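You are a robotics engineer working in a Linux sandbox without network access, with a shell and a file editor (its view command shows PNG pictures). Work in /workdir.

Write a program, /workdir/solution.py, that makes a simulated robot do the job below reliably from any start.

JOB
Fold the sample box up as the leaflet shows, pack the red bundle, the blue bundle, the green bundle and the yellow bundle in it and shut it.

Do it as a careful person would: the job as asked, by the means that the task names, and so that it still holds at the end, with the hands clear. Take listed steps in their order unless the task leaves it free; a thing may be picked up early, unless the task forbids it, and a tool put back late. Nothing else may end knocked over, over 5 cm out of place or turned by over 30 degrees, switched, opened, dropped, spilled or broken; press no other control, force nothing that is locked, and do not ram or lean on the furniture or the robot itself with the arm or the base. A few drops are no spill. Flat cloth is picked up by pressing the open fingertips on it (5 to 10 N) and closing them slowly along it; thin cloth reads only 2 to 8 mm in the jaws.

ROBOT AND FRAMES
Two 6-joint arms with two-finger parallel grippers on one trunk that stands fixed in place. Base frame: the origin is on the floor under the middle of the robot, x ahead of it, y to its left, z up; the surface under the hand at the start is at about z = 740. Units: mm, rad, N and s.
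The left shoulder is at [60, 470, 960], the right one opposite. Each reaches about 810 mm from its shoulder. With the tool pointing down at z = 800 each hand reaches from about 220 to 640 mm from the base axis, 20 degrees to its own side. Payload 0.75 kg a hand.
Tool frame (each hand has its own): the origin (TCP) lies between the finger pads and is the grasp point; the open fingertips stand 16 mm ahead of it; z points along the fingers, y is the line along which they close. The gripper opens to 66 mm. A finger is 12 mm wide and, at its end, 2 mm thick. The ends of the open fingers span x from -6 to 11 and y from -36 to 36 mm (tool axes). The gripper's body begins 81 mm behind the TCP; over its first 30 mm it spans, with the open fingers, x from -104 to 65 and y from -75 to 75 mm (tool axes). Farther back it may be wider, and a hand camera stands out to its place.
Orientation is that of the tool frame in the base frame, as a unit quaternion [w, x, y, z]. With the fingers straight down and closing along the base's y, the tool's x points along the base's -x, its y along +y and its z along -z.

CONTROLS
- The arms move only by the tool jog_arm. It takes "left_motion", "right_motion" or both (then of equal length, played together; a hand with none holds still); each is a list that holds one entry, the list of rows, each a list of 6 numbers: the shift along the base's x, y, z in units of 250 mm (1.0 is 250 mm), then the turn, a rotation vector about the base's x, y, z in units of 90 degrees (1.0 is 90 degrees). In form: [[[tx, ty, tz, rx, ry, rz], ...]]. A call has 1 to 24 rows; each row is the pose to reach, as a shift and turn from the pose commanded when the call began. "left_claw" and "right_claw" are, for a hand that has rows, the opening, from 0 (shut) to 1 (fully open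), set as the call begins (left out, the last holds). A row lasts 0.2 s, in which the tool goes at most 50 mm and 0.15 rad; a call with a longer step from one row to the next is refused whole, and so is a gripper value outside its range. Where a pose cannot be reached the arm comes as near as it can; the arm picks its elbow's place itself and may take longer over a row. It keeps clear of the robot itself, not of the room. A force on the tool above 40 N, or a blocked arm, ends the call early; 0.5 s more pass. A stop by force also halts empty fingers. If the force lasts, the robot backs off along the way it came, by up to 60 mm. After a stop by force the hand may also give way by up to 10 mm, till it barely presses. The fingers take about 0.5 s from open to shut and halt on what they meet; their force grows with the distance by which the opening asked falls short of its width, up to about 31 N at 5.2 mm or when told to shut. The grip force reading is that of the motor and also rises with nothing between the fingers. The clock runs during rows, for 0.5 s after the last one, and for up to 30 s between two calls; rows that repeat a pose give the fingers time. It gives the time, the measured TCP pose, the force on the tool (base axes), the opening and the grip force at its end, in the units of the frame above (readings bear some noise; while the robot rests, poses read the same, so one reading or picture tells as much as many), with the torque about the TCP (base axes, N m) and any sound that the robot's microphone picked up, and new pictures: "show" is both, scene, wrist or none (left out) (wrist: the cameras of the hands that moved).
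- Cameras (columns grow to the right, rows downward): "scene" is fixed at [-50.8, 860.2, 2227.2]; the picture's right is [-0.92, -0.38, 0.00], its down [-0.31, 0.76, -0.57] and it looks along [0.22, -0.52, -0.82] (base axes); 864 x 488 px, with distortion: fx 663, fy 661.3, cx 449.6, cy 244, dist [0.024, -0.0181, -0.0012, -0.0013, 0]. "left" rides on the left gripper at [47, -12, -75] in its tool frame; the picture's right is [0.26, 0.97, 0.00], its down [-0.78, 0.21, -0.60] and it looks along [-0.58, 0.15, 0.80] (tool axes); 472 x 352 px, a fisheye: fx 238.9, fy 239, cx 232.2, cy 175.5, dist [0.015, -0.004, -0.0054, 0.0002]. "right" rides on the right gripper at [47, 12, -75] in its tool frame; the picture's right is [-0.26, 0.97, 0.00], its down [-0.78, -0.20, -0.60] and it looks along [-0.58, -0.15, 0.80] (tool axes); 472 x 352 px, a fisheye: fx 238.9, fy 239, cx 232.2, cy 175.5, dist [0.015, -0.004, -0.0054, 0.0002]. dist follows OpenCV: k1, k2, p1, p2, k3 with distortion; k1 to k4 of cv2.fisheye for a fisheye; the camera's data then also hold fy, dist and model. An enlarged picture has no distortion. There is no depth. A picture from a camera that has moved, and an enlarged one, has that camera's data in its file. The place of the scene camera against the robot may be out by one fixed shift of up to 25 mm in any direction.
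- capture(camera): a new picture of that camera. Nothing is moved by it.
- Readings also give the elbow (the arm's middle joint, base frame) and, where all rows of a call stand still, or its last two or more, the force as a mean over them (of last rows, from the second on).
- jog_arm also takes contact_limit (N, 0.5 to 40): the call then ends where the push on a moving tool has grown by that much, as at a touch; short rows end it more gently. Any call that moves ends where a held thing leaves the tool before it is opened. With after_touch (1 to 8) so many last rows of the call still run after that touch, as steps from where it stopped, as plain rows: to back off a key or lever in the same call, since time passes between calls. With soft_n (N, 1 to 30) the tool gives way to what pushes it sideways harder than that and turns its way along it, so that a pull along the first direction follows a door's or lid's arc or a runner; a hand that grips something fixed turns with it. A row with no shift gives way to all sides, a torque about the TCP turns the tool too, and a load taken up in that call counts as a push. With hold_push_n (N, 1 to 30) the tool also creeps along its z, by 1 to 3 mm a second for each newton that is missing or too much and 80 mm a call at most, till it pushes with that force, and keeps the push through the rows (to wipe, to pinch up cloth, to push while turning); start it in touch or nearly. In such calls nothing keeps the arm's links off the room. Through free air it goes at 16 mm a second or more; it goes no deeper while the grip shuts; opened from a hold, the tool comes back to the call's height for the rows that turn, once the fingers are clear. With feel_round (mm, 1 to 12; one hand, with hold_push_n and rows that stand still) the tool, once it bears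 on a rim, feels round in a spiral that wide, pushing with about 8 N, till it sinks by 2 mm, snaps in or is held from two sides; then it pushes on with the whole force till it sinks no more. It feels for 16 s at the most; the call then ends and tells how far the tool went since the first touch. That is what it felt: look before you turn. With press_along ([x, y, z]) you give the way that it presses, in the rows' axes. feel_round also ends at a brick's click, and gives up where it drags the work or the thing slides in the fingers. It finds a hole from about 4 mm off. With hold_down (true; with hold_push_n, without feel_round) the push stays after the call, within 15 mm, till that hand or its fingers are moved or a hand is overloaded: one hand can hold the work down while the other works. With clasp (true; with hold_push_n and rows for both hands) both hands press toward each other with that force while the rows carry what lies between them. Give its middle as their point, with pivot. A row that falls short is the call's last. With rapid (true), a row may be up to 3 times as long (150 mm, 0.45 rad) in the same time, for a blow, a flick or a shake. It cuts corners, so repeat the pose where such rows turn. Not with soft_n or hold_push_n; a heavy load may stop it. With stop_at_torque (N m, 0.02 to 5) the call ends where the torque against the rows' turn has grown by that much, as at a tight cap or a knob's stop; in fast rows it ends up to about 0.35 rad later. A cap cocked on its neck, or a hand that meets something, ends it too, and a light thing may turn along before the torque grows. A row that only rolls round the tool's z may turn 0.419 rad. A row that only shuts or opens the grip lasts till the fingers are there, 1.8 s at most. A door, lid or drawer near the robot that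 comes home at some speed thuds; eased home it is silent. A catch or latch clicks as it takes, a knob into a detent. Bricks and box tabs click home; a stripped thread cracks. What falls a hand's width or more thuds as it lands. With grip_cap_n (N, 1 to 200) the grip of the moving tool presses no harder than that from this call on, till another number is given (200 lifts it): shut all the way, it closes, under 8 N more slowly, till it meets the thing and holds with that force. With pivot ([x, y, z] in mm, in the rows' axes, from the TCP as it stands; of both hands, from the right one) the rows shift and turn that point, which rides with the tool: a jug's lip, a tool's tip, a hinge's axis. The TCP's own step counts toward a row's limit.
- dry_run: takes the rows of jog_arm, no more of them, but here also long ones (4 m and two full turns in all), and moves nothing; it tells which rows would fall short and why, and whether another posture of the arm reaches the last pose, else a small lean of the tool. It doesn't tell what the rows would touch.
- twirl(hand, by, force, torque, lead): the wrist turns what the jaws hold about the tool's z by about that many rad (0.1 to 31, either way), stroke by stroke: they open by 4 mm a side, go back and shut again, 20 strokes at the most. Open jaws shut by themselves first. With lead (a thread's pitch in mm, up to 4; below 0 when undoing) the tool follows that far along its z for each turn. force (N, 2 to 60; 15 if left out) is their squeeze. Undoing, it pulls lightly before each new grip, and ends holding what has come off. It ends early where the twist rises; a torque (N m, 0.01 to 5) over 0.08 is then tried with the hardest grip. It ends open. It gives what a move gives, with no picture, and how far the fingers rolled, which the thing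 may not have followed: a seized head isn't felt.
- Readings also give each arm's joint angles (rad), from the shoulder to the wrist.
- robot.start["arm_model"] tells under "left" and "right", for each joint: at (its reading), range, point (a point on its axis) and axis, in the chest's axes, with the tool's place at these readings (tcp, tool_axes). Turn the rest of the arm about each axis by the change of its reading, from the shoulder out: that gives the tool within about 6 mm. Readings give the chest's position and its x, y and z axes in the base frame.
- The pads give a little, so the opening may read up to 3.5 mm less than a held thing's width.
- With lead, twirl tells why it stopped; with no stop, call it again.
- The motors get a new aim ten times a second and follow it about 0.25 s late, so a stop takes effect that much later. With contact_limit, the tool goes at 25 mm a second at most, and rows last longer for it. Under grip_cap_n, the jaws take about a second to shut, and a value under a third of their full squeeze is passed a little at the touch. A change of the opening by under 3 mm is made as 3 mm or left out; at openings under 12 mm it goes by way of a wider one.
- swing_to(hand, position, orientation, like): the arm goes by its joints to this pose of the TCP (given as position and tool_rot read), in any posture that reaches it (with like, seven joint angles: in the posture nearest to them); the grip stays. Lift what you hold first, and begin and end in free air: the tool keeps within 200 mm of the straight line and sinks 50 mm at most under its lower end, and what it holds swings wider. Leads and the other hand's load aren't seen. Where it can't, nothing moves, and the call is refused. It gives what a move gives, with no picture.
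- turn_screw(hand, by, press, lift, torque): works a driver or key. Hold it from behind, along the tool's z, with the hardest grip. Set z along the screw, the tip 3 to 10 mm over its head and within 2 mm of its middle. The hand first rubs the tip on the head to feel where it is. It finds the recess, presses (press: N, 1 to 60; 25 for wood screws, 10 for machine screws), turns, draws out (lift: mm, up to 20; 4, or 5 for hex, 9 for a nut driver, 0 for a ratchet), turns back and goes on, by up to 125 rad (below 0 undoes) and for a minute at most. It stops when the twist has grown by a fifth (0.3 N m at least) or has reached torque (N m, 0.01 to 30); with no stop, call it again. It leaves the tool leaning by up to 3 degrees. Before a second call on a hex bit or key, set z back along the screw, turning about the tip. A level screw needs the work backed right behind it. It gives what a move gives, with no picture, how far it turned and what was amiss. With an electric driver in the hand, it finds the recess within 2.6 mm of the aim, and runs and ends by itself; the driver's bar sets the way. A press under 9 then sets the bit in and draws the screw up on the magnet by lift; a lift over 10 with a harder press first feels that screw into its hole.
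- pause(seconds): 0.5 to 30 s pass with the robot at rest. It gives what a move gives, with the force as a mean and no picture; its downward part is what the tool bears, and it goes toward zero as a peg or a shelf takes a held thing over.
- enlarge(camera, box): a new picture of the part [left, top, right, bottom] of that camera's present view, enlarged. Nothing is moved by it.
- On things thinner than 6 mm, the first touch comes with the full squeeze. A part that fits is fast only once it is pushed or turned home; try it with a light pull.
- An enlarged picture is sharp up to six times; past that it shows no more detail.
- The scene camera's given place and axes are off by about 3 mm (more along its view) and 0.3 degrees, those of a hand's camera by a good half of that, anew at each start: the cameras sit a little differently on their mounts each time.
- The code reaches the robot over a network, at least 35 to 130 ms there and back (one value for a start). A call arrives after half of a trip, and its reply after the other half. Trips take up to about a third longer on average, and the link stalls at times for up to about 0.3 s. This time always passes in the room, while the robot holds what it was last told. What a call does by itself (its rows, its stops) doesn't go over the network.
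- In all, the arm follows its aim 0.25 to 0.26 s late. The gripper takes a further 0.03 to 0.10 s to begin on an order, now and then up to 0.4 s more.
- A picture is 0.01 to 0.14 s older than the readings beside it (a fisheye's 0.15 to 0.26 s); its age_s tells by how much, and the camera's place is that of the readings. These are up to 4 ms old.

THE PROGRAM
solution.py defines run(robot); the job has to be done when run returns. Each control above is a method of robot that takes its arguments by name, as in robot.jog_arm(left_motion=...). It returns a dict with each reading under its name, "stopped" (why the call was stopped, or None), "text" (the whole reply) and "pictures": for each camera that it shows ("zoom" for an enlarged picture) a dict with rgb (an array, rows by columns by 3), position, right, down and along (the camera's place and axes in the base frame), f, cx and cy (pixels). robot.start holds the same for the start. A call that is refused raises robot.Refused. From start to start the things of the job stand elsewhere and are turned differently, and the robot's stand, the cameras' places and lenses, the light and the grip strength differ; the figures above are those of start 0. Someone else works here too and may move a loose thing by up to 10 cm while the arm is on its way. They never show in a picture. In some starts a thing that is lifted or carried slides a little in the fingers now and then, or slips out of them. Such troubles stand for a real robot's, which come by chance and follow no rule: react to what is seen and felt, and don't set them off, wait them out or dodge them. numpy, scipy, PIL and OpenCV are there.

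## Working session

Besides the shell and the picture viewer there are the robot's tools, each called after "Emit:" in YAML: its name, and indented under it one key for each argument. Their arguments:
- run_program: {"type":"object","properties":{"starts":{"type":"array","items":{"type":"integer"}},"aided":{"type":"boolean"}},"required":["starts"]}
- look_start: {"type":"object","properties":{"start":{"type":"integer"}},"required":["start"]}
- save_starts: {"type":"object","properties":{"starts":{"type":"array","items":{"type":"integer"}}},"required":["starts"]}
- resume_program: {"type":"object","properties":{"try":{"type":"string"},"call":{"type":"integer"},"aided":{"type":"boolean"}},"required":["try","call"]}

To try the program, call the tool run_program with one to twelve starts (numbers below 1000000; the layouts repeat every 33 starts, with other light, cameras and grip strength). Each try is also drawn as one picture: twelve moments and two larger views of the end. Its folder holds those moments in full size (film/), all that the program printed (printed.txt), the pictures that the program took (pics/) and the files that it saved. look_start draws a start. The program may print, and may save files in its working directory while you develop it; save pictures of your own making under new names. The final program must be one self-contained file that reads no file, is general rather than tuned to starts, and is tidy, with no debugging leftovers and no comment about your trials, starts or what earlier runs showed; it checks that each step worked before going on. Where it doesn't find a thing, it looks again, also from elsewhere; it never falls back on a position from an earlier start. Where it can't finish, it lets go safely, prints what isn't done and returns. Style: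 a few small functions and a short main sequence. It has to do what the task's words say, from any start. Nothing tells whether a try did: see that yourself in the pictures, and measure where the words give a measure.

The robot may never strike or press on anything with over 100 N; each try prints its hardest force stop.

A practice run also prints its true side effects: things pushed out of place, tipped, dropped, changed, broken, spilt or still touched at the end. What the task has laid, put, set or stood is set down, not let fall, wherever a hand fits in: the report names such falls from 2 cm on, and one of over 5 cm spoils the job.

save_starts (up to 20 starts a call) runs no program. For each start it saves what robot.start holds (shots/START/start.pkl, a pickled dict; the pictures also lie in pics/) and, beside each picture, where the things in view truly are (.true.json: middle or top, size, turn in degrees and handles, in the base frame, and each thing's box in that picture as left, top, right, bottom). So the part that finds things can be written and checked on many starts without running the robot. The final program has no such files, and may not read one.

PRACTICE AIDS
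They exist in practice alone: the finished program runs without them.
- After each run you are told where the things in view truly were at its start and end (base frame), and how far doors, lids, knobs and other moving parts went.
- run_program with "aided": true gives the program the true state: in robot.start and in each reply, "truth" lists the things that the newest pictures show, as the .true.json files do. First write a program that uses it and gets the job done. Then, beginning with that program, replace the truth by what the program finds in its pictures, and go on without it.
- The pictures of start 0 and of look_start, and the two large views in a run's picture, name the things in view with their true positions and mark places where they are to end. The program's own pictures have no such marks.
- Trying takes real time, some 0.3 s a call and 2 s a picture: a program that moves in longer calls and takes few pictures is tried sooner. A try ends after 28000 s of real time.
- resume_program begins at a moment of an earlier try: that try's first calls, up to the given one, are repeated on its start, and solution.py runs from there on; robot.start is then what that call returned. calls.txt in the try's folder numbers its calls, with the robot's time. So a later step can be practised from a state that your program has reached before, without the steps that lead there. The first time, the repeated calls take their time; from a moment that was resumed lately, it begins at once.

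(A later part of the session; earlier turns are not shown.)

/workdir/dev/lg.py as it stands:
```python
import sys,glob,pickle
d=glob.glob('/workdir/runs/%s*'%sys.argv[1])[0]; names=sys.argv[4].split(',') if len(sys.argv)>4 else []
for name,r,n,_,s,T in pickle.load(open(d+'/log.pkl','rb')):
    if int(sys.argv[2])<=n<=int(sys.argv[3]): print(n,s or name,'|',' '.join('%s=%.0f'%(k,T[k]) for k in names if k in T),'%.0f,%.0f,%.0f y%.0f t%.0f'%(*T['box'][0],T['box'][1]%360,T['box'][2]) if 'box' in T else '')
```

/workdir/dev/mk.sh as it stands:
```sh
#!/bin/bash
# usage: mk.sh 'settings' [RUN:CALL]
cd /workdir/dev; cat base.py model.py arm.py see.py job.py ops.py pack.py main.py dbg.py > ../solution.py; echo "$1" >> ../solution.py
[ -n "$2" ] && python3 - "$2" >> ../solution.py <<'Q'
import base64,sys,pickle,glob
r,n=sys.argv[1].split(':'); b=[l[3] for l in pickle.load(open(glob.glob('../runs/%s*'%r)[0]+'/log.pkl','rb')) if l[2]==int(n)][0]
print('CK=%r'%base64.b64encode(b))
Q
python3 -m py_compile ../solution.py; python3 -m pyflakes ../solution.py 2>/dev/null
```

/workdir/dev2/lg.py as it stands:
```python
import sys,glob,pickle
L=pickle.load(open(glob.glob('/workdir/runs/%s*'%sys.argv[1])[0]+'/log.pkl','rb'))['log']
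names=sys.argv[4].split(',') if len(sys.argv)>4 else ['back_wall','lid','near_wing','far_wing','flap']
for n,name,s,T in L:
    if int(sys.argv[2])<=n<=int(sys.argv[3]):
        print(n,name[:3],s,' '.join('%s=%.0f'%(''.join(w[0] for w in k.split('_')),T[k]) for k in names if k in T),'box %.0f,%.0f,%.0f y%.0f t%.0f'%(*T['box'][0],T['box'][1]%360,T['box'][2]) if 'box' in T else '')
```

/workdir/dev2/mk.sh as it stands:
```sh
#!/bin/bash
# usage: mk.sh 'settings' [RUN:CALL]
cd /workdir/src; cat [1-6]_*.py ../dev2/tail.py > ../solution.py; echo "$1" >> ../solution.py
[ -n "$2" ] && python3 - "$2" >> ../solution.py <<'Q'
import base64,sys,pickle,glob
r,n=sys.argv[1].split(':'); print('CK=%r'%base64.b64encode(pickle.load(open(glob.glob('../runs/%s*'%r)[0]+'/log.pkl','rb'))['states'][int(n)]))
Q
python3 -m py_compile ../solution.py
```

Emit:
resume_program:
  try: "092_start1066"
  call: 251
  aided: true

```text
start 1066: the program ran to its end; ended at 660 s after 47 calls; force stops 0; side effects: none; picture: runs/099_start1066/film.png
truly, at the start (base frame, mm): sample box middle [443.0, 116.0, 741.0], turned -179.0 degrees; bundle middle [328.0, 359.0, 752.0], turned 4.0 degrees; sample box inside top [443.0, 114.0, 743.0], turned -179.0 degrees; bundle middle [439.0, 422.0, 752.0], turned 55.0 degrees; bundle middle [312.0, -268.0, 752.0], turned -19.0 degrees; bundle middle [539.0, -316.0, 752.0], turned 130.0 degrees; sample box right lid wing middle [338.0, -117.0, 741.0], turned to 0.0 degrees (shut 90.0, open 0.0); sample box right back ear middle [325.0, -3.0, 741.0], turned to 0.0 degrees (shut 90.0, open 0.0); sample box lid middle [449.0, -111.0, 741.0], turned to 0.0 degrees (shut 90.0, open 0.0); sample box back wall middle [446.0,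 0.0, 741.0], turned to -0.0 degrees (shut 90.0, open 0.0); sample box lid flap middle [452.0, -218.0, 741.0], turned to 0.0 degrees (shut 90.0, open 0.0); sample box right front ear middle [320.0, 231.0, 741.0], turned to -0.0 degrees (shut 90.0, open 0.0); sample box front wall middle [441.0, 232.0, 741.0], turned to -0.0 degrees (shut 90.0, open 0.0); sample box wall top middle [440.0, 260.0, 741.0], turned to -0.0 degrees (shut 90.0, open 0.0); sample box inner wall middle [439.0, 288.0, 741.0], turned to 0.0 degrees (shut 90.0, open 0.0); sample box right side middle [322.0, 113.0, 741.0], turned to 0.0 degrees (shut 90.0, open 0.0)
truly, at the end (base frame, mm): sample box middle [402.0, 47.0, 742.0], turned -179.0 degrees; bundle middle [328.0, 359.0, 752.0], turned 4.0 degrees; sample box inside top [402.0, 46.0, 743.0], turned -179.0 degrees; bundle middle [439.0, 422.0, 752.0], turned 55.0 degrees; bundle middle [277.0, -409.0, 752.0], turned 1.0 degrees; bundle middle [539.0, -360.0, 752.0], turned -179.0 degrees; sample box left back ear middle [472.0, -40.0, 766.0], turned to 89.0 degrees (shut 90.0, open 0.0); sample box wall top middle [400.0, 136.0, 791.0], turned to 89.0 degrees (shut 90.0, open 0.0); sample box front wall middle [400.0, 139.0, 766.0], turned to 89.4 degrees (shut 90.0, open 0.0); sample box back wall middle [404.0, -69.0, 742.0], turned to -0.0 degrees (shut 90.0, open 0.0); sample box inner wall middle [400.0, 132.0, 767.0], turned to 90.2 degrees (shut 90.0, open 0.0); sample box right back ear middle [335.0, -41.0, 766.0], turned to 92.6 degrees (shut 90.0, open 0.0); sample box left side middle [498.0, 49.0, 766.0], turned to 90.1 degrees (shut 90.0, open 0.0); sample box left lid wing middle [516.0, -181.0, 748.0], turned to 18.6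 degrees (shut 90.0, open 0.0); sample box lid middle [406.0, -180.0, 741.0], turned to 0.0 degrees (shut 90.0, open 0.0); sample box right side middle [305.0, 45.0, 766.0], turned to 90.1 degrees (shut 90.0, open 0.0)
truly, parts that move: sample box right lid wing turns from 90 (shut) to 0 (open) degrees: 0 at the start, 0 to 16 on the way, 16 at the end; sample box right back ear turns from 90 (shut) to 0 (open) degrees: 0 at the start, 0 to 92.9 on the way, 92.6 at the end; sample box lid turns from 90 (shut) to 0 (open) degrees: 0 at the start, 0 to 0 on the way, 0 at the end; sample box back wall turns from 90 (shut) to 0 (open) degrees: -0 at the start, -0 to 0.1 on the way, -0 at the end; sample box lid flap turns from 90 (shut) to 0 (open) degrees: 0 at the start, 0 to 0 on the way, 0 at the end; sample box right front ear turns from 90 (shut) to 0 (open) degrees: -0 at the start, -0 to 91.1 on the way, 89.6 at the end; sample box front wall turns from 90 (shut) to 0 (open) degrees: -0 at the start, -0 to 90.6 on the way, 89.4 at the end; sample box wall top turns from 90 (shut) to 0 (open) degrees: -0 at the start, -0 to 97.5 on the way, 89 at the end
```

```bash
cd /workdir/dev2; cat ../runs/099_start1066/out.txt; python3 lg.py 099 263 277 front_wall,wall_top,inner_wall | cut -c1-170; ./mk.sh "LAST=6"
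```

```text
   look 256 399,49,180.3 d(-4.4,3.6,-0.7)
   look 259 398,49,180.3 d(-5.2,4.3,-0.7) front_wall=48/48 inner_wall=22/18
   look 280 398,52,180.8 d(-5.0,4.9,-0.2) front_wall=88/90 wall_top=54/79 inner_wall=34/100
   SOUND 284 ['heard: click, click']
   look 298 396,52,180.8 d(-5.8,5.0,-0.2) near_back_ear=90/93 far_back_ear=86/89
263 jog l -25,-167,56 e -0,-1,-0 F 1,-1,4 w62   fw=48 wt=1 iw=18 box 403,45,741 y181 t0
264 jog l -21,-86,68 e 4,2,-2 F 10,-10,4 w61   fw=90 wt=6 iw=23 box 403,45,741 y181 t0
265 jog l -21,-73,57 e 4,4,-3 F 5,-8,9 w62   fw=91 wt=50 iw=35 box 403,45,741 y181 t0
266 jog l -21,-76,45 e 4,-0,-6 F 7,-4,9 w62   fw=88 wt=95 iw=32 box 403,45,741 y180 t0
267 jog l -21,-76,43 e 4,-1,-3 F 4,1,14 w62   fw=88 wt=97 iw=35 box 403,45,741 y180 t0
268 jog l -27,-63,23 e -2,-7,-3 F 9,-6,7 w62   fw=88 wt=97 iw=46 box 403,45,741 y180 t0
269 jog l -25,-68,15 e 0,-9,-9 F 7,-5,6 w51   fw=89 wt=98 iw=60 box 403,45,741 y181 t0
270 jog l -25,-70,15 e 0,-9,-8 F 7,-5,6 w38   fw=89 wt=96 iw=63 box 403,46,741 y181 t0
271 jog l -24,-65,18 e 1,-2,-3 F 8,-9,6 w31   fw=89 wt=96 iw=53 box 403,47,741 y181 t0
272 jog l -22,-79,4 e 3,-0,-2 F -0,1,8 w28   fw=89 wt=97 iw=60 box 403,47,741 y181 t0
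273 jog l -22,-79,4 e 3,-0,-2 F 1,0,15 w28   fw=89 wt=97 iw=60 box 403,47,741 y181 t0
274 jog l -22,-85,3 e 3,1,-2 F -3,5,-0 w16   fw=89 wt=74 iw=98 box 403,47,741 y181 t0
275 jog l -23,-89,4 e 2,-1,-1 F -6,8,1 w8   fw=90 wt=73 iw=108 box 403,47,741 y181 t0
276 jog l -25,-89,8 e -0,-2,-2 F 1,-1,-6 w24   fw=90 wt=78 iw=101 box 403,47,741 y181 t0
277 jog l -27,-90,106 e -2,-3,-4 F 0,-1,-6 w24   fw=90 wt=78 iw=101 box 403,47,741 y181 t0
```

Emit:
run_program:
  starts: [2056,2089,2001,2004,2007,2010,2013,2016,2019,2022,2025,2028]
  aided: true

```text
start 2056: the program ran to its end; ended at 660 s after 298 calls; force stops 0; side effects: none; picture: runs/100_start2056/film.png
truly, at the start (base frame, mm): sample box middle [443.0, 116.0, 741.0], turned -179.0 degrees; bundle middle [328.0, 359.0, 752.0], turned 4.0 degrees; sample box inside top [443.0, 114.0, 743.0], turned -179.0 degrees; bundle middle [439.0, 422.0, 752.0], turned 55.0 degrees; bundle middle [312.0, -268.0, 752.0], turned -19.0 degrees; bundle middle [539.0, -316.0, 752.0], turned 130.0 degrees; sample box inner wall middle [439.0, 288.0, 741.0], turned to 0.0 degrees (shut 90.0, open 0.0); sample box wall top middle [440.0, 260.0, 741.0], turned to -0.0 degrees (shut 90.0, open 0.0); sample box front wall middle [441.0, 232.0, 741.0], turned to -0.0 degrees (shut 90.0, open 0.0); sample box right front ear middle [320.0, 231.0, 741.0], turned to -0.0 degrees (shut 90.0, open 0.0); sample box right lid wing middle [338.0, -117.0, 741.0], turned to 0.0 degrees (shut 90.0, open 0.0); sample box left front ear middle [562.0, 236.0, 741.0], turned to -0.0 degrees (shut 90.0, open 0.0); sample box right back ear middle [325.0, -3.0, 741.0], turned to 0.0 degrees (shut 90.0, open 0.0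); sample box lid middle [449.0, -111.0, 741.0], turned to 0.0 degrees (shut 90.0, open 0.0); sample box right side middle [322.0, 113.0, 741.0], turned to 0.0 degrees (shut 90.0, open 0.0); sample box back wall middle [446.0, 0.0, 741.0], turned to -0.0 degrees (shut 90.0, open 0.0)
truly, at the end (base frame, mm): sample box middle [416.0, 44.0, 742.0], turned -180.0 degrees; bundle middle [328.0, 359.0, 752.0], turned 4.0 degrees; sample box inside top [416.0, 42.0, 743.0], turned -180.0 degrees; bundle middle [439.0, 422.0, 752.0], turned 55.0 degrees; bundle middle [276.0, -408.0, 752.0], turned 1.0 degrees; bundle middle [524.0, -394.0, 752.0], turned -180.0 degrees; sample box left back ear middle [485.0, -43.0, 766.0], turned to 90.9 degrees (shut 90.0, open 0.0); sample box wall top middle [415.0, 133.0, 791.0], turned to 88.9 degrees (shut 90.0, open 0.0); sample box front wall middle [415.0, 136.0, 766.0], turned to 89.4 degrees (shut 90.0, open 0.0); sample box back wall middle [416.0, -72.0, 742.0], turned to -0.0 degrees (shut 90.0, open 0.0); sample box inner wall middle [415.0, 129.0, 767.0], turned to 90.2 degrees (shut 90.0, open 0.0); sample box right back ear middle [347.0, -43.0, 766.0], turned to 93.0 degrees (shut 90.0, open 0.0); sample box left side middle [512.0, 45.0, 766.0], turned to 90.0 degrees (shut 90.0, open 0.0); sample box left lid wing middle [527.0, -186.0, 748.0], turned to 18.9 degrees (shut 90.0, open 0.0); sample box lid middle [417.0, -183.0, 741.0], turned to 0.0 degrees (shut 90.0, open 0.0); sample box right side middle [319.0, 44.0, 766.0], turned to 89.9 degrees (shut 90.0, open 0.0)
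truly, parts that move: sample box inner wall turns from 90 (shut) to 0 (open) degrees: 0 at the start, 0 to 109.7 on the way, 90.2 at the end; sample box wall top turns from 90 (shut) to 0 (open) degrees: -0 at the start, -0.3 to 97.6 on the way, 88.9 at the end; sample box front wall turns from 90 (shut) to 0 (open) degrees: -0 at the start, -0.1 to 90.6 on the way, 89.4 at the end; sample box right front ear turns from 90 (shut) to 0 (open) degrees: -0 at the start, -40.5 to 150.2 on the way, 89.6 at the end; sample box right lid wing turns from 90 (shut) to 0 (open) degrees: 0 at the start, 0 to 44.4 on the way, 19.8 at the end; sample box left front ear turns from 90 (shut) to 0 (open) degrees: -0 at the start, -76.4 to 148.9 on the way, 89.6 at the end; sample box right back ear turns from 90 (shut) to 0 (open) degrees: 0 at the start, -40.4 to 163.2 on the way, 93 at the end; sample box lid turns from 90 (shut) to 0 (open) degrees: 0 at the start, 0 to 0 on the way, 0 at the end
ok 298

start 2089: the program ran to its end; ended at 683 s after 304 calls; force stops 0; side effects: none; picture: runs/100_start2089/film.png
truly, at the start (base frame, mm): sample box middle [443.0, 116.0, 741.0], turned -179.0 degrees; bundle middle [328.0, 359.0, 752.0], turned 4.0 degrees; sample box inside top [443.0, 115.0, 743.0], turned -179.0 degrees; bundle middle [439.0, 422.0, 752.0], turned 55.0 degrees; bundle middle [312.0, -268.0, 752.0], turned -19.0 degrees; bundle middle [539.0, -316.0, 752.0], turned 130.0 degrees; sample box right lid wing middle [338.0, -117.0, 741.0], turned to 0.0 degrees (shut 90.0, open 0.0); sample box right back ear middle [325.0, -2.0, 741.0], turned to 0.0 degrees (shut 90.0, open 0.0); sample box lid middle [449.0, -111.0, 741.0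], turned to 0.0 degrees (shut 90.0, open 0.0); sample box right front ear middle [319.0, 231.0, 741.0], turned to -0.0 degrees (shut 90.0, open 0.0); sample box back wall middle [446.0, 0.0, 741.0], turned to -0.0 degrees (shut 90.0, open 0.0); sample box front wall middle [441.0, 233.0, 741.0], turned to -0.0 degrees (shut 90.0, open 0.0); sample box wall top middle [440.0, 260.0, 741.0], turned to -0.0 degrees (shut 90.0, open 0.0); sample box right side middle [322.0, 113.0, 741.0], turned to 0.0 degrees (shut 90.0, open 0.0); sample box inner wall middle [439.0, 288.0, 741.0], turned to 0.0 degrees (shut 90.0, open 0.0); sample box lid flap middle [452.0, -217.0, 741.0], turned to 0.0 degrees (shut 90.0, open 0.0)
truly, at the end (base frame, mm): sample box middle [407.0, 48.0, 741.0], turned 180.0 degrees; bundle middle [328.0, 359.0, 752.0], turned 4.0 degrees; sample box inside top [407.0, 46.0, 743.0], turned 180.0 degrees; bundle middle [439.0, 422.0, 752.0], turned 55.0 degrees; bundle middle [277.0, -405.0, 752.0], turned 1.0 degrees; bundle middle [536.0, -398.0, 752.0], turned -179.0 degrees; sample box left back ear middle [476.0, -40.0, 766.0], turned to 90.6 degrees (shut 90.0, open 0.0); sample box wall top middle [407.0, 137.0, 791.0], turned to 89.0 degrees (shut 90.0, open 0.0); sample box front wall middle [407.0, 140.0, 766.0], turned to 89.4 degrees (shut 90.0, open 0.0); sample box back wall middle [407.0, -68.0, 741.0], turned to -0.0 degrees (shut 90.0, open 0.0); sample box inner wall middle [407.0, 133.0, 767.0], turned to 90.2 degrees (shut 90.0, open 0.0); sample box left side middle [503.0, 48.0, 766.0], turned to 90.0 degrees (shut 90.0, open 0.0); sample box right back ear middle [338.0, -38.0, 766.0], turned to 94.5 degrees (shut 90.0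, open 0.0); sample box left lid wing middle [517.0, -183.0, 748.0], turned to 19.5 degrees (shut 90.0, open 0.0); sample box lid middle [407.0, -179.0, 741.0], turned to 0.0 degrees (shut 90.0, open 0.0); sample box right side middle [311.0, 48.0, 766.0], turned to 90.5 degrees (shut 90.0, open 0.0)
truly, parts that move: sample box right lid wing turns from 90 (shut) to 0 (open) degrees: 0 at the start, 0 to 42.6 on the way, 17.7 at the end; sample box right back ear turns from 90 (shut) to 0 (open) degrees: 0 at the start, -70 to 165.5 on the way, 94.5 at the end; sample box lid turns from 90 (shut) to 0 (open) degrees: 0 at the start, 0 to 0 on the way, 0 at the end; sample box right front ear turns from 90 (shut) to 0 (open) degrees: -0 at the start, -70.1 to 151.2 on the way, 89.6 at the end; sample box back wall turns from 90 (shut) to 0 (open) degrees: -0 at the start, -0 to -0 on the way, -0 at the end; sample box front wall turns from 90 (shut) to 0 (open) degrees: -0 at the start, -0.1 to 90.5 on the way, 89.4 at the end; sample box wall top turns from 90 (shut) to 0 (open) degrees: -0 at the start, -0.2 to 97.5 on the way, 89 at the end; sample box right side turns from 90 (shut) to 0 (open) degrees: 0 at the start, 0 to 158.2 on the way, 90.5 at the end
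ok 304

start 2001: the program ran to its end; ended at 628 s after 278 calls; force stops 0; side effects: none; picture: runs/100_start2001/film.png
truly, at the start (base frame, mm): sample box middle [446.0, 106.0, 741.0], turned -175.0 degrees; bundle middle [626.0, 315.0, 752.0], turned -42.0 degrees; sample box inside top [446.0, 105.0, 743.0], turned -175.0 degrees; bundle middle [574.0, 430.0, 752.0], turned -37.0 degrees; bundle middle [374.0, -328.0, 752.0], turned -35.0 degrees; bundle middle [485.0, -338.0, 752.0], turned -70.0 degrees; sample box right front ear middle [314.0, 212.0, 741.0], turned to -0.0 degrees (shut 90.0, open 0.0); sample box front wall middle [435.0, 222.0, 741.0], turned to -0.0 degrees (shut 90.0, open 0.0); sample box wall top middle [432.0, 250.0, 741.0], turned to -0.0 degrees (shut 90.0, open 0.0); sample box inner wall middle [430.0, 277.0, 741.0], turned to 0.0 degrees (shut 90.0, open 0.0); sample box right lid wing middle [357.0, -134.0, 741.0], turned to 0.0 degrees (shut 90.0, open 0.0); sample box right back ear middle [337.0, -20.0, 741.0], turned to 0.0 degrees (shut 90.0, open 0.0); sample box right side middle [325.0, 95.0, 741.0], turned to 0.0 degrees (shut 90.0, open 0.0); sample box left front ear middle [555.0, 235.0, 741.0], turned to -0.0 degrees (shut 90.0, open 0.0); sample box lid middle [468.0, -120.0, 741.0], turned to 0.0 degrees (shut 90.0, open 0.0); sample box back wall middle [457.0, -9.0, 741.0], turned to -0.0 degrees (shut 90.0, open 0.0)
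truly, at the end (base frame, mm): sample box middle [414.0, 42.0, 742.0], turned -180.0 degrees; bundle middle [626.0, 315.0, 752.0], turned -42.0 degrees; sample box inside top [414.0, 40.0, 743.0], turned -180.0 degrees; bundle middle [574.0, 430.0, 752.0], turned -37.0 degrees; bundle middle [367.0, -424.0, 752.0], turned 1.0 degrees; bundle middle [564.0, -353.0, 752.0], turned 1.0 degrees; sample box left back ear middle [483.0, -45.0, 766.0], turned to 92.0 degrees (shut 90.0, open 0.0); sample box wall top middle [413.0, 131.0, 791.0], turned to 89.3 degrees (shut 90.0, open 0.0); sample box front wall middle [413.0, 134.0, 766.0], turned to 89.4 degrees (shut 90.0, open 0.0); sample box back wall middle [414.0, -74.0, 741.0], turned to -0.0 degrees (shut 90.0, open 0.0); sample box inner wall middle [413.0, 127.0, 766.0], turned to 89.8 degrees (shut 90.0, open 0.0); sample box right back ear middle [345.0, -45.0, 766.0], turned to 93.6 degrees (shut 90.0, open 0.0); sample box left side middle [510.0, 43.0, 766.0], turned to 90.0 degrees (shut 90.0, open 0.0); sample box left lid wing middle [525.0, -188.0, 748.0], turned to 20.2 degrees (shut 90.0, open 0.0); sample box lid middle [415.0, -185.0, 741.0], turned to 0.0 degrees (shut 90.0, open 0.0); sample box right side middle [317.0, 42.0, 766.0], turned to 89.9 degrees (shut 90.0, open 0.0)
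truly, parts that move: sample box right front ear turns from 90 (shut) to 0 (open) degrees: -0 at the start, -46.7 to 151.7 on the way, 89.6 at the end; sample box front wall turns from 90 (shut) to 0 (open) degrees: -0 at the start, -0.1 to 90.5 on the way, 89.4 at the end; sample box wall top turns from 90 (shut) to 0 (open) degrees: -0 at the start, -0.3 to 97.4 on the way, 89.3 at the end; sample box inner wall turns from 90 (shut) to 0 (open) degrees: 0 at the start, 0 to 109.9 on the way, 89.8 at the end; sample box right lid wing turns from 90 (shut) to 0 (open) degrees: 0 at the start, 0 to 43.5 on the way, 20.6 at the end; sample box right back ear turns from 90 (shut) to 0 (open) degrees: 0 at the start, -46.7 to 163.8 on the way, 93.6 at the end; sample box right side turns from 90 (shut) to 0 (open) degrees: 0 at the start, 0 to 151.4 on the way, 89.9 at the end; sample box left front ear turns from 90 (shut) to 0 (open) degrees: -0 at the start, -70.3 to 149 on the way, 89.6 at the end
ok 278

start 2004: the program ran to its end; ended at 628 s after 273 calls; force stops 0; side effects: none; picture: runs/100_start2004/film.png
truly, at the start (base frame, mm): sample box middle [385.0, 66.0, 741.0], turned 149.0 degrees; bundle middle [358.0, 404.0, 752.0], turned 30.0 degrees; sample box inside top [384.0, 65.0, 743.0], turned 149.0 degrees; bundle middle [675.0, 307.0, 752.0], turned 46.0 degrees; bundle middle [362.0, -326.0, 752.0], turned 84.0 degrees; bundle middle [487.0, -446.0, 752.0], turned -49.0 degrees; sample box front wall middle [444.0, 166.0, 741.0], turned to -0.0 degrees (shut 90.0, open 0.0); sample box right front ear middle [341.0, 229.0, 741.0], turned to -0.0 degrees (shut 90.0, open 0.0); sample box wall top middle [459.0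, 190.0, 741.0], turned to -0.0 degrees (shut 90.0, open 0.0); sample box inner wall middle [473.0, 213.0, 741.0], turned to -0.0 degrees (shut 90.0, open 0.0); sample box right side middle [281.0, 128.0, 741.0], turned to 0.0 degrees (shut 90.0, open 0.0); sample box left front ear middle [549.0, 105.0, 741.0], turned to -0.0 degrees (shut 90.0, open 0.0); sample box left side middle [489.0, 4.0, 741.0], turned to 0.0 degrees (shut 90.0, open 0.0); sample box back wall middle [325.0, -34.0, 741.0], turned to -0.0 degrees (shut 90.0, open 0.0); sample box right back ear middle [221.0, 29.0, 741.0], turned to 0.0 degrees (shut 90.0, open 0.0); sample box lid middle [268.0, -129.0, 741.0], turned to 0.0 degrees (shut 90.0, open 0.0)
truly, at the end (base frame, mm): sample box middle [402.0, 53.0, 742.0], turned 180.0 degrees; bundle middle [358.0, 404.0, 752.0], turned 30.0 degrees; sample box inside top [402.0, 51.0, 743.0], turned 180.0 degrees; bundle middle [675.0, 307.0, 752.0], turned 46.0 degrees; bundle middle [360.0, -418.0, 752.0], turned 0.0 degrees; bundle middle [487.0, -446.0, 752.0], turned -49.0 degrees; sample box left back ear middle [471.0, -36.0, 766.0], turned to 89.8 degrees (shut 90.0, open 0.0); sample box wall top middle [402.0, 142.0, 791.0], turned to 89.6 degrees (shut 90.0, open 0.0); sample box front wall middle [402.0, 145.0, 766.0], turned to 89.4 degrees (shut 90.0, open 0.0); sample box back wall middle [402.0, -63.0, 742.0], turned to -0.0 degrees (shut 90.0, open 0.0); sample box inner wall middle [402.0, 138.0, 766.0], turned to 89.6 degrees (shut 90.0, open 0.0); sample box right back ear middle [333.0, -34.0, 766.0], turned to 92.2 degrees (shut 90.0, open 0.0); sample box left side middle [499.0, 53.0, 766.0], turned to 90.0 degrees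 (shut 90.0, open 0.0); sample box lid middle [401.0, -174.0, 741.0], turned to 0.0 degrees (shut 90.0, open 0.0); sample box left lid wing middle [512.0, -178.0, 747.0], turned to 15.6 degrees (shut 90.0, open 0.0); sample box right side middle [306.0, 53.0, 766.0], turned to 90.0 degrees (shut 90.0, open 0.0)
truly, parts that move: sample box front wall turns from 90 (shut) to 0 (open) degrees: -0 at the start, -0.1 to 90.5 on the way, 89.4 at the end; sample box right front ear turns from 90 (shut) to 0 (open) degrees: -0 at the start, -51.6 to 151.7 on the way, 89.6 at the end; sample box wall top turns from 90 (shut) to 0 (open) degrees: -0 at the start, -0.1 to 97.4 on the way, 89.6 at the end; sample box inner wall turns from 90 (shut) to 0 (open) degrees: -0 at the start, -0 to 109.7 on the way, 89.6 at the end; sample box right side turns from 90 (shut) to 0 (open) degrees: 0 at the start, 0 to 152.7 on the way, 90 at the end; sample box left front ear turns from 90 (shut) to 0 (open) degrees: -0 at the start, -74.8 to 148.8 on the way, 89.6 at the end; sample box left side turns from 90 (shut) to 0 (open) degrees: 0 at the start, 0 to 159.8 on the way, 90 at the end; sample box back wall turns from 90 (shut) to 0 (open) degrees: -0 at the start, -0 to -0 on the way, -0 at the end
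ok 273

start 2007: the program ran to its end; ended at 669 s after 296 calls; force stops 0; side effects: none; picture: runs/100_start2007/film.png
truly, at the start (base frame, mm): sample box middle [340.0, 50.0, 741.0], turned 148.0 degrees; bundle middle [283.0, 355.0, 752.0], turned 78.0 degrees; sample box inside top [339.0, 49.0, 743.0], turned 148.0 degrees; bundle middle [450.0, 348.0, 752.0], turned -40.0 degrees; bundle middle [324.0, -416.0, 752.0], turned 85.0 degrees; bundle middle [500.0, -326.0, 752.0], turned -46.0 degrees; sample box front wall middle [401.0, 149.0, 741.0], turned to -0.0 degrees (shut 90.0, open 0.0); sample box wall top middle [416.0, 173.0, 741.0], turned to -0.0 degrees (shut 90.0, open 0.0); sample box left back ear middle [383.0, -112.0, 741.0], turned to 0.0 degrees (shut 90.0, open 0.0); sample box inner wall middle [430.0, 196.0, 741.0], turned to 0.0 degrees (shut 90.0, open 0.0); sample box back wall middle [279.0, -49.0, 741.0], turned to -0.0 degrees (shut 90.0, open 0.0); sample box left lid wing middle [314.0, -204.0, 741.0], turned to 0.0 degrees (shut 90.0, open 0.0); sample box right front ear middle [299.0, 214.0, 741.0], turned to -0.0 degrees (shut 90.0, open 0.0); sample box lid middle [221.0, -144.0, 741.0], turned to 0.0 degrees (shut 90.0, open 0.0); sample box left front ear middle [505.0, 87.0, 741.0], turned to -0.0 degrees (shut 90.0, open 0.0); sample box left side middle [444.0, -13.0, 741.0], turned to 0.0 degrees (shut 90.0, open 0.0)
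truly, at the end (base frame, mm): sample box middle [404.0, 57.0, 741.0], turned -180.0 degrees; bundle middle [283.0, 355.0, 752.0], turned 78.0 degrees; sample box inside top [404.0, 55.0, 743.0], turned -180.0 degrees; bundle middle [450.0, 348.0, 752.0], turned -40.0 degrees; bundle middle [324.0, -416.0, 752.0], turned 85.0 degrees; bundle middle [497.0, -403.0, 752.0], turned -1.0 degrees; sample box left back ear middle [474.0, -30.0, 766.0], turned to 90.5 degrees (shut 90.0, open 0.0); sample box wall top middle [404.0, 146.0, 791.0], turned to 89.7 degrees (shut 90.0, open 0.0); sample box front wall middle [404.0, 149.0, 766.0], turned to 89.4 degrees (shut 90.0, open 0.0); sample box inner wall middle [404.0, 142.0, 766.0], turned to 89.4 degrees (shut 90.0, open 0.0); sample box back wall middle [405.0, -59.0, 741.0], turned to -0.0 degrees (shut 90.0, open 0.0); sample box right back ear middle [337.0, -29.0, 765.0], turned to 95.0 degrees (shut 90.0, open 0.0); sample box left side middle [501.0, 58.0, 766.0], turned to 90.1 degrees (shut 90.0, open 0.0); sample box left lid wing middle [516.0, -173.0, 748.0], turned to 19.2 degrees (shut 90.0, open 0.0); sample box lid middle [406.0, -170.0, 741.0], turned to -0.0 degrees (shut 90.0, open 0.0); sample box right side middle [309.0, 57.0, 766.0], turned to 91.5 degrees (shut 90.0, open 0.0)
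truly, parts that move: sample box front wall turns from 90 (shut) to 0 (open) degrees: -0 at the start, -0.1 to 90.7 on the way, 89.4 at the end; sample box wall top turns from 90 (shut) to 0 (open) degrees: -0 at the start, -0.1 to 98.1 on the way, 89.7 at the end; sample box left back ear turns from 90 (shut) to 0 (open) degrees: 0 at the start, -75.7 to 158.9 on the way, 90.5 at the end; sample box inner wall turns from 90 (shut) to 0 (open) degrees: 0 at the start, 0 to 109.7 on the way, 89.4 at the end; sample box back wall turns from 90 (shut) to 0 (open) degrees: -0 at the start, -0 to -0 on the way, -0 at the end; sample box left lid wing turns from 90 (shut) to 0 (open) degrees: 0 at the start, 0 to 43.1 on the way, 19.2 at the end; sample box right front ear turns from 90 (shut) to 0 (open) degrees: -0 at the start, -72.5 to 153 on the way, 89.6 at the end; sample box lid turns from 90 (shut) to 0 (open) degrees: 0 at the start, 0 to 0 on the way, -0 at the end
ok 296

start 2010: the program ran to its end; ended at 607 s after 272 calls; force stops 0; side effects: none; picture: runs/100_start2010/film.png
truly, at the start (base frame, mm): sample box middle [330.0, 2.0, 741.0], turned 179.0 degrees; bundle middle [267.0, 312.0, 752.0], turned 57.0 degrees; sample box inside top [330.0, 0.0, 743.0], turned 179.0 degrees; bundle middle [405.0, 328.0, 752.0], turned 146.0 degrees; bundle middle [306.0, -521.0, 752.0], turned 42.0 degrees; bundle middle [515.0, -380.0, 752.0], turned 104.0 degrees; sample box front wall middle [331.0, 118.0, 741.0], turned to -0.0 degrees (shut 90.0, open 0.0); sample box wall top middle [332.0, 146.0, 741.0], turned to -0.0 degrees (shut 90.0, open 0.0); sample box inner wall middle [332.0, 174.0, 741.0], turned to 0.0 degrees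 (shut 90.0, open 0.0); sample box left front ear middle [452.0, 118.0, 741.0], turned to -0.0 degrees (shut 90.0, open 0.0); sample box right front ear middle [210.0, 121.0, 741.0], turned to -0.0 degrees (shut 90.0, open 0.0); sample box left side middle [451.0, 1.0, 741.0], turned to 0.0 degrees (shut 90.0, open 0.0); sample box right side middle [209.0, 3.0, 741.0], turned to 0.0 degrees (shut 90.0, open 0.0); sample box back wall middle [329.0, -114.0, 741.0], turned to -0.0 degrees (shut 90.0, open 0.0); sample box lid middle [328.0, -225.0, 741.0], turned to 0.0 degrees (shut 90.0, open 0.0); sample box right back ear middle [208.0, -113.0, 741.0], turned to 0.0 degrees (shut 90.0, open 0.0)
truly, at the end (base frame, mm): sample box middle [390.0, 49.0, 742.0], turned -179.0 degrees; bundle middle [267.0, 312.0, 752.0], turned 57.0 degrees; sample box inside top [390.0, 47.0, 743.0], turned -179.0 degrees; bundle middle [405.0, 328.0, 752.0], turned 146.0 degrees; bundle middle [306.0, -521.0, 752.0], turned 42.0 degrees; bundle middle [580.0, -367.0, 752.0], turned -180.0 degrees; sample box left back ear middle [461.0, -38.0, 766.0], turned to 90.7 degrees (shut 90.0, open 0.0); sample box wall top middle [388.0, 137.0, 791.0], turned to 89.0 degrees (shut 90.0, open 0.0); sample box back wall middle [392.0, -68.0, 742.0], turned to -0.0 degrees (shut 90.0, open 0.0); sample box front wall middle [388.0, 140.0, 766.0], turned to 89.4 degrees (shut 90.0, open 0.0); sample box inner wall middle [388.0, 133.0, 767.0], turned to 90.2 degrees (shut 90.0, open 0.0); sample box right back ear middle [323.0, -39.0, 766.0], turned to 94.4 degrees (shut 90.0, open 0.0); sample box left side middle [487.0, 50.0, 766.0], turned to 90.0 degrees (shut 90.0, open 0.0); sample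 box lid middle [395.0, -179.0, 741.0], turned to 0.0 degrees (shut 90.0, open 0.0); sample box left lid wing middle [505.0, -180.0, 748.0], turned to 19.7 degrees (shut 90.0, open 0.0); sample box right side middle [294.0, 47.0, 766.0], turned to 90.0 degrees (shut 90.0, open 0.0)
truly, parts that move: sample box front wall turns from 90 (shut) to 0 (open) degrees: -0 at the start, -0.1 to 90.5 on the way, 89.4 at the end; sample box wall top turns from 90 (shut) to 0 (open) degrees: -0 at the start, -0.2 to 97.5 on the way, 89 at the end; sample box inner wall turns from 90 (shut) to 0 (open) degrees: 0 at the start, 0 to 110.2 on the way, 90.2 at the end; sample box left front ear turns from 90 (shut) to 0 (open) degrees: -0 at the start, -73.6 to 149.2 on the way, 89.6 at the end; sample box right front ear turns from 90 (shut) to 0 (open) degrees: -0 at the start, -52.3 to 150.4 on the way, 89.6 at the end; sample box left side turns from 90 (shut) to 0 (open) degrees: 0 at the start, 0 to 159.4 on the way, 90 at the end; sample box right side turns from 90 (shut) to 0 (open) degrees: 0 at the start, 0 to 152.9 on the way, 90 at the end; sample box back wall turns from 90 (shut) to 0 (open) degrees: -0 at the start, -0.1 to -0 on the way, -0 at the end
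ok 272

start 2013: the program ran to its end; ended at 630 s after 278 calls; force stops 0; side effects: none; picture: runs/100_start2013/film.png
truly, at the start (base frame, mm): sample box middle [393.0, -12.0, 741.0], turned -179.0 degrees; bundle middle [324.0, 312.0, 752.0], turned -68.0 degrees; sample box inside top [393.0, -14.0, 743.0], turned -179.0 degrees; bundle middle [404.0, 286.0, 752.0], turned 99.0 degrees; bundle middle [435.0, -564.0, 752.0], turned 33.0 degrees; bundle middle [312.0, -465.0, 752.0], turned -85.0 degrees; sample box lid flap middle [401.0, -346.0, 741.0], turned to 0.0 degrees (shut 90.0, open 0.0); sample box left lid wing middle [509.0, -240.0, 741.0], turned to 0.0 degrees (shut 90.0, open 0.0); sample box lid middle [398.0, -240.0, 741.0], turned to 0.0 degrees (shut 90.0, open 0.0); sample box right front ear middle [269.0, 102.0, 741.0], turned to -0.0 degrees (shut 90.0, open 0.0); sample box right lid wing middle [287.0, -246.0, 741.0], turned to 0.0 degrees (shut 90.0, open 0.0); sample box right side middle [271.0, -15.0, 741.0], turned to 0.0 degrees (shut 90.0, open 0.0); sample box left back ear middle [516.0, -125.0, 741.0], turned to 0.0 degrees (shut 90.0, open 0.0); sample box front wall middle [390.0, 104.0, 741.0], turned to -0.0 degrees (shut 90.0, open 0.0); sample box wall top middle [389.0, 132.0, 741.0], turned to -0.0 degrees (shut 90.0, open 0.0); sample box back wall middle [395.0, -129.0, 741.0], turned to -0.0 degrees (shut 90.0, open 0.0)
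truly, at the end (base frame, mm): sample box middle [398.0, 45.0, 742.0], turned 180.0 degrees; bundle middle [324.0, 312.0, 752.0], turned -68.0 degrees; sample box inside top [398.0, 43.0, 743.0], turned 180.0 degrees; bundle middle [465.0, 326.0, 752.0], turned -179.0 degrees; bundle middle [435.0, -564.0, 752.0], turned 33.0 degrees; bundle middle [312.0, -465.0, 752.0], turned -85.0 degrees; sample box left back ear middle [466.0, -43.0, 766.0], turned to 91.0 degrees (shut 90.0, open 0.0); sample box wall top middle [398.0, 134.0, 791.0], turned to 89.3 degrees (shut 90.0, open 0.0); sample box front wall middle [398.0, 137.0, 766.0], turned to 89.4 degrees (shut 90.0, open 0.0); sample box back wall middle [397.0, -71.0, 742.0], turned to -0.0 degrees (shut 90.0, open 0.0); sample box inner wall middle [398.0, 130.0, 766.0], turned to 89.9 degrees (shut 90.0, open 0.0); sample box left side middle [494.0, 44.0, 766.0], turned to 90.0 degrees (shut 90.0, open 0.0); sample box right back ear middle [329.0, -41.0, 765.0], turned to 93.5 degrees (shut 90.0, open 0.0); sample box lid middle [396.0, -182.0, 741.0], turned to 0.0 degrees (shut 90.0, open 0.0); sample box left lid wing middle [507.0, -186.0, 746.0], turned to 12.7 degrees (shut 90.0, open 0.0); sample box right side middle [302.0, 46.0, 766.0], turned to 91.4 degrees (shut 90.0, open 0.0)
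truly, parts that move: sample box lid flap turns from 90 (shut) to 0 (open) degrees: 0 at the start, 0 to 40.2 on the way, 19.8 at the end; sample box left lid wing turns from 90 (shut) to 0 (open) degrees: 0 at the start, 0 to 32.4 on the way, 12.7 at the end; sample box lid turns from 90 (shut) to 0 (open) degrees: 0 at the start, 0 to 0 on the way, 0 at the end; sample box right front ear turns from 90 (shut) to 0 (open) degrees: -0 at the start, -63.5 to 155.8 on the way, 89.6 at the end; sample box right lid wing turns from 90 (shut) to 0 (open) degrees: 0 at the start, 0 to 42.5 on the way, 18.7 at the end; sample box right side turns from 90 (shut) to 0 (open) degrees: 0 at the start, 0 to 156.5 on the way, 91.4 at the end; sample box left back ear turns from 90 (shut) to 0 (open) degrees: 0 at the start, -72.1 to 159.8 on the way, 91 at the end; sample box front wall turns from 90 (shut) to 0 (open) degrees: -0 at the start, -0.1 to 90.6 on the way, 89.4 at the end
ok 278

start 2016: the program ran to its end; ended at 639 s after 289 calls; force stops 0; side effects: none; picture: runs/100_start2016/film.png
truly, at the start (base frame, mm): sample box middle [429.0, 21.0, 741.0], turned 152.0 degrees; bundle middle [671.0, 269.0, 752.0], turned 128.0 degrees; sample box inside top [428.0, 20.0, 743.0], turned 152.0 degrees; bundle middle [373.0, 360.0, 752.0], turned -175.0 degrees; bundle middle [454.0, -415.0, 752.0], turned -143.0 degrees; bundle middle [526.0, -295.0, 752.0], turned -34.0 degrees; sample box right front ear middle [376.0, 181.0, 741.0], turned to -0.0 degrees (shut 90.0, open 0.0); sample box front wall middle [483.0, 124.0, 741.0], turned to -0.0 degrees (shut 90.0, open 0.0); sample box right side middle [322.0, 77.0, 741.0], turned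 to 0.0 degrees (shut 90.0, open 0.0); sample box wall top middle [496.0, 149.0, 741.0], turned to -0.0 degrees (shut 90.0, open 0.0); sample box inner wall middle [508.0, 173.0, 741.0], turned to 0.0 degrees (shut 90.0, open 0.0); sample box lid middle [324.0, -180.0, 741.0], turned to 0.0 degrees (shut 90.0, open 0.0); sample box back wall middle [375.0, -82.0, 741.0], turned to -0.0 degrees (shut 90.0, open 0.0); sample box right lid wing middle [224.0, -132.0, 741.0], turned to 0.0 degrees (shut 90.0, open 0.0); sample box right back ear middle [268.0, -26.0, 741.0], turned to 0.0 degrees (shut 90.0, open 0.0); sample box left front ear middle [591.0, 69.0, 741.0], turned to -0.0 degrees (shut 90.0, open 0.0)
truly, at the end (base frame, mm): sample box middle [413.0, 57.0, 742.0], turned -180.0 degrees; bundle middle [671.0, 269.0, 752.0], turned 128.0 degrees; sample box inside top [413.0, 55.0, 743.0], turned -180.0 degrees; bundle middle [373.0, 360.0, 752.0], turned -175.0 degrees; bundle middle [454.0, -415.0, 752.0], turned -143.0 degrees; bundle middle [586.0, -358.0, 752.0], turned 0.0 degrees; sample box left back ear middle [483.0, -32.0, 766.0], turned to 88.9 degrees (shut 90.0, open 0.0); sample box wall top middle [413.0, 145.0, 791.0], turned to 88.9 degrees (shut 90.0, open 0.0); sample box back wall middle [414.0, -60.0, 742.0], turned to -0.0 degrees (shut 90.0, open 0.0); sample box front wall middle [413.0, 148.0, 766.0], turned to 89.4 degrees (shut 90.0, open 0.0); sample box inner wall middle [413.0, 141.0, 767.0], turned to 90.3 degrees (shut 90.0, open 0.0); sample box right back ear middle [345.0, -30.0, 765.0], turned to 93.8 degrees (shut 90.0, open 0.0); sample box left side middle [510.0, 57.0, 766.0], turned to 90.0 degrees (shut 90.0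, open 0.0); sample box left lid wing middle [524.0, -173.0, 749.0], turned to 23.6 degrees (shut 90.0, open 0.0); sample box lid middle [415.0, -171.0, 741.0], turned to 0.0 degrees (shut 90.0, open 0.0); sample box right side middle [318.0, 56.0, 766.0], turned to 91.5 degrees (shut 90.0, open 0.0)
truly, parts that move: sample box right front ear turns from 90 (shut) to 0 (open) degrees: -0 at the start, -66 to 154.9 on the way, 89.6 at the end; sample box front wall turns from 90 (shut) to 0 (open) degrees: -0 at the start, -0.1 to 90.6 on the way, 89.4 at the end; sample box right side turns from 90 (shut) to 0 (open) degrees: 0 at the start, 0 to 157.1 on the way, 91.5 at the end; sample box wall top turns from 90 (shut) to 0 (open) degrees: -0 at the start, -0.3 to 97.6 on the way, 88.9 at the end; sample box inner wall turns from 90 (shut) to 0 (open) degrees: 0 at the start, 0 to 109.6 on the way, 90.3 at the end; sample box lid turns from 90 (shut) to 0 (open) degrees: 0 at the start, 0 to 0 on the way, 0 at the end; sample box back wall turns from 90 (shut) to 0 (open) degrees: -0 at the start, -0.1 to -0 on the way, -0 at the end; sample box right lid wing turns from 90 (shut) to 0 (open) degrees: 0 at the start, 0 to 42.3 on the way, 19.3 at the end
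ok 289

start 2019: the program ran to its end; ended at 597 s after 267 calls; force stops 0; side effects: none; picture: runs/100_start2019/film.png
truly, at the start (base frame, mm): sample box middle [446.0, 8.0, 741.0], turned 165.0 degrees; bundle middle [496.0, 319.0, 752.0], turned -63.0 degrees; sample box inside top [446.0, 7.0, 743.0], turned 165.0 degrees; bundle middle [306.0, 323.0, 752.0], turned -156.0 degrees; bundle middle [323.0, -456.0, 752.0], turned -79.0 degrees; bundle middle [617.0, -264.0, 752.0], turned -124.0 degrees; sample box lid middle [387.0, -211.0, 741.0], turned to 0.0 degrees (shut 90.0, open 0.0); sample box right lid wing middle [278.0, -185.0, 741.0], turned to 0.0 degrees (shut 90.0, open 0.0); sample box lid flap middle [359.0, -314.0, 741.0], turned to 0.0 degrees (shut 90.0, open 0.0); sample box back wall middle [416.0, -104.0, 741.0], turned to -0.0 degrees (shut 90.0, open 0.0); sample box left lid wing middle [493.0, -243.0, 741.0], turned to 0.0 degrees (shut 90.0, open 0.0); sample box right front ear middle [360.0, 153.0, 741.0], turned to -0.0 degrees (shut 90.0, open 0.0); sample box right back ear middle [299.0, -72.0, 741.0], turned to 0.0 degrees (shut 90.0, open 0.0); sample box left back ear middle [532.0, -135.0, 741.0], turned to 0.0 degrees (shut 90.0, open 0.0); sample box right side middle [329.0, 40.0, 741.0], turned to 0.0 degrees (shut 90.0, open 0.0); sample box front wall middle [477.0, 120.0, 741.0], turned to -0.0 degrees (shut 90.0, open 0.0)
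truly, at the end (base frame, mm): sample box middle [407.0, 58.0, 742.0], turned 179.0 degrees; bundle middle [496.0, 319.0, 752.0], turned -63.0 degrees; sample box inside top [407.0, 57.0, 743.0], turned 179.0 degrees; bundle middle [306.0, 323.0, 752.0], turned -156.0 degrees; bundle middle [323.0, -456.0, 752.0], turned -79.0 degrees; bundle middle [617.0, -264.0, 752.0], turned -124.0 degrees; sample box left back ear middle [475.0, -31.0, 766.0], turned to 89.7 degrees (shut 90.0, open 0.0); sample box wall top middle [408.0, 147.0, 791.0], turned to 88.8 degrees (shut 90.0, open 0.0); sample box back wall middle [406.0, -58.0, 741.0], turned to -0.0 degrees (shut 90.0, open 0.0); sample box front wall middle [408.0, 150.0, 766.0], turned to 89.4 degrees (shut 90.0, open 0.0); sample box inner wall middle [408.0, 143.0, 767.0], turned to 90.4 degrees (shut 90.0, open 0.0); sample box right back ear middle [338.0, -27.0, 765.0], turned to 94.7 degrees (shut 90.0, open 0.0); sample box left side middle [503.0, 57.0, 766.0], turned to 90.1 degrees (shut 90.0, open 0.0); sample box lid middle [405.0, -169.0, 741.0], turned to 0.0 degrees (shut 90.0, open 0.0); sample box left lid wing middle [515.0, -173.0, 746.0], turned to 13.7 degrees (shut 90.0, open 0.0); sample box right side middle [311.0, 59.0, 766.0], turned to 91.5 degrees (shut 90.0, open 0.0)
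truly, parts that move: sample box lid turns from 90 (shut) to 0 (open) degrees: 0 at the start, 0 to 0 on the way, 0 at the end; sample box right lid wing turns from 90 (shut) to 0 (open) degrees: 0 at the start, 0 to 42.4 on the way, 18.4 at the end; sample box lid flap turns from 90 (shut) to 0 (open) degrees: 0 at the start, 0 to 40.8 on the way, 20.1 at the end; sample box back wall turns from 90 (shut) to 0 (open) degrees: -0 at the start, -0 to -0 on the way, -0 at the end; sample box left lid wing turns from 90 (shut) to 0 (open) degrees: 0 at the start, 0 to 33.6 on the way, 13.7 at the end; sample box right front ear turns from 90 (shut) to 0 (open) degrees: -0 at the start, -63 to 158.4 on the way, 89.6 at the end; sample box right back ear turns from 90 (shut) to 0 (open) degrees: 0 at the start, -62.9 to 165.8 on the way, 94.7 at the end; sample box left back ear turns from 90 (shut) to 0 (open) degrees: 0 at the start, -75.8 to 157.7 on the way, 89.7 at the end
ok 267

start 2022: the program ran to its end; ended at 618 s after 273 calls; force stops 0; side effects: none; picture: runs/100_start2022/film.png
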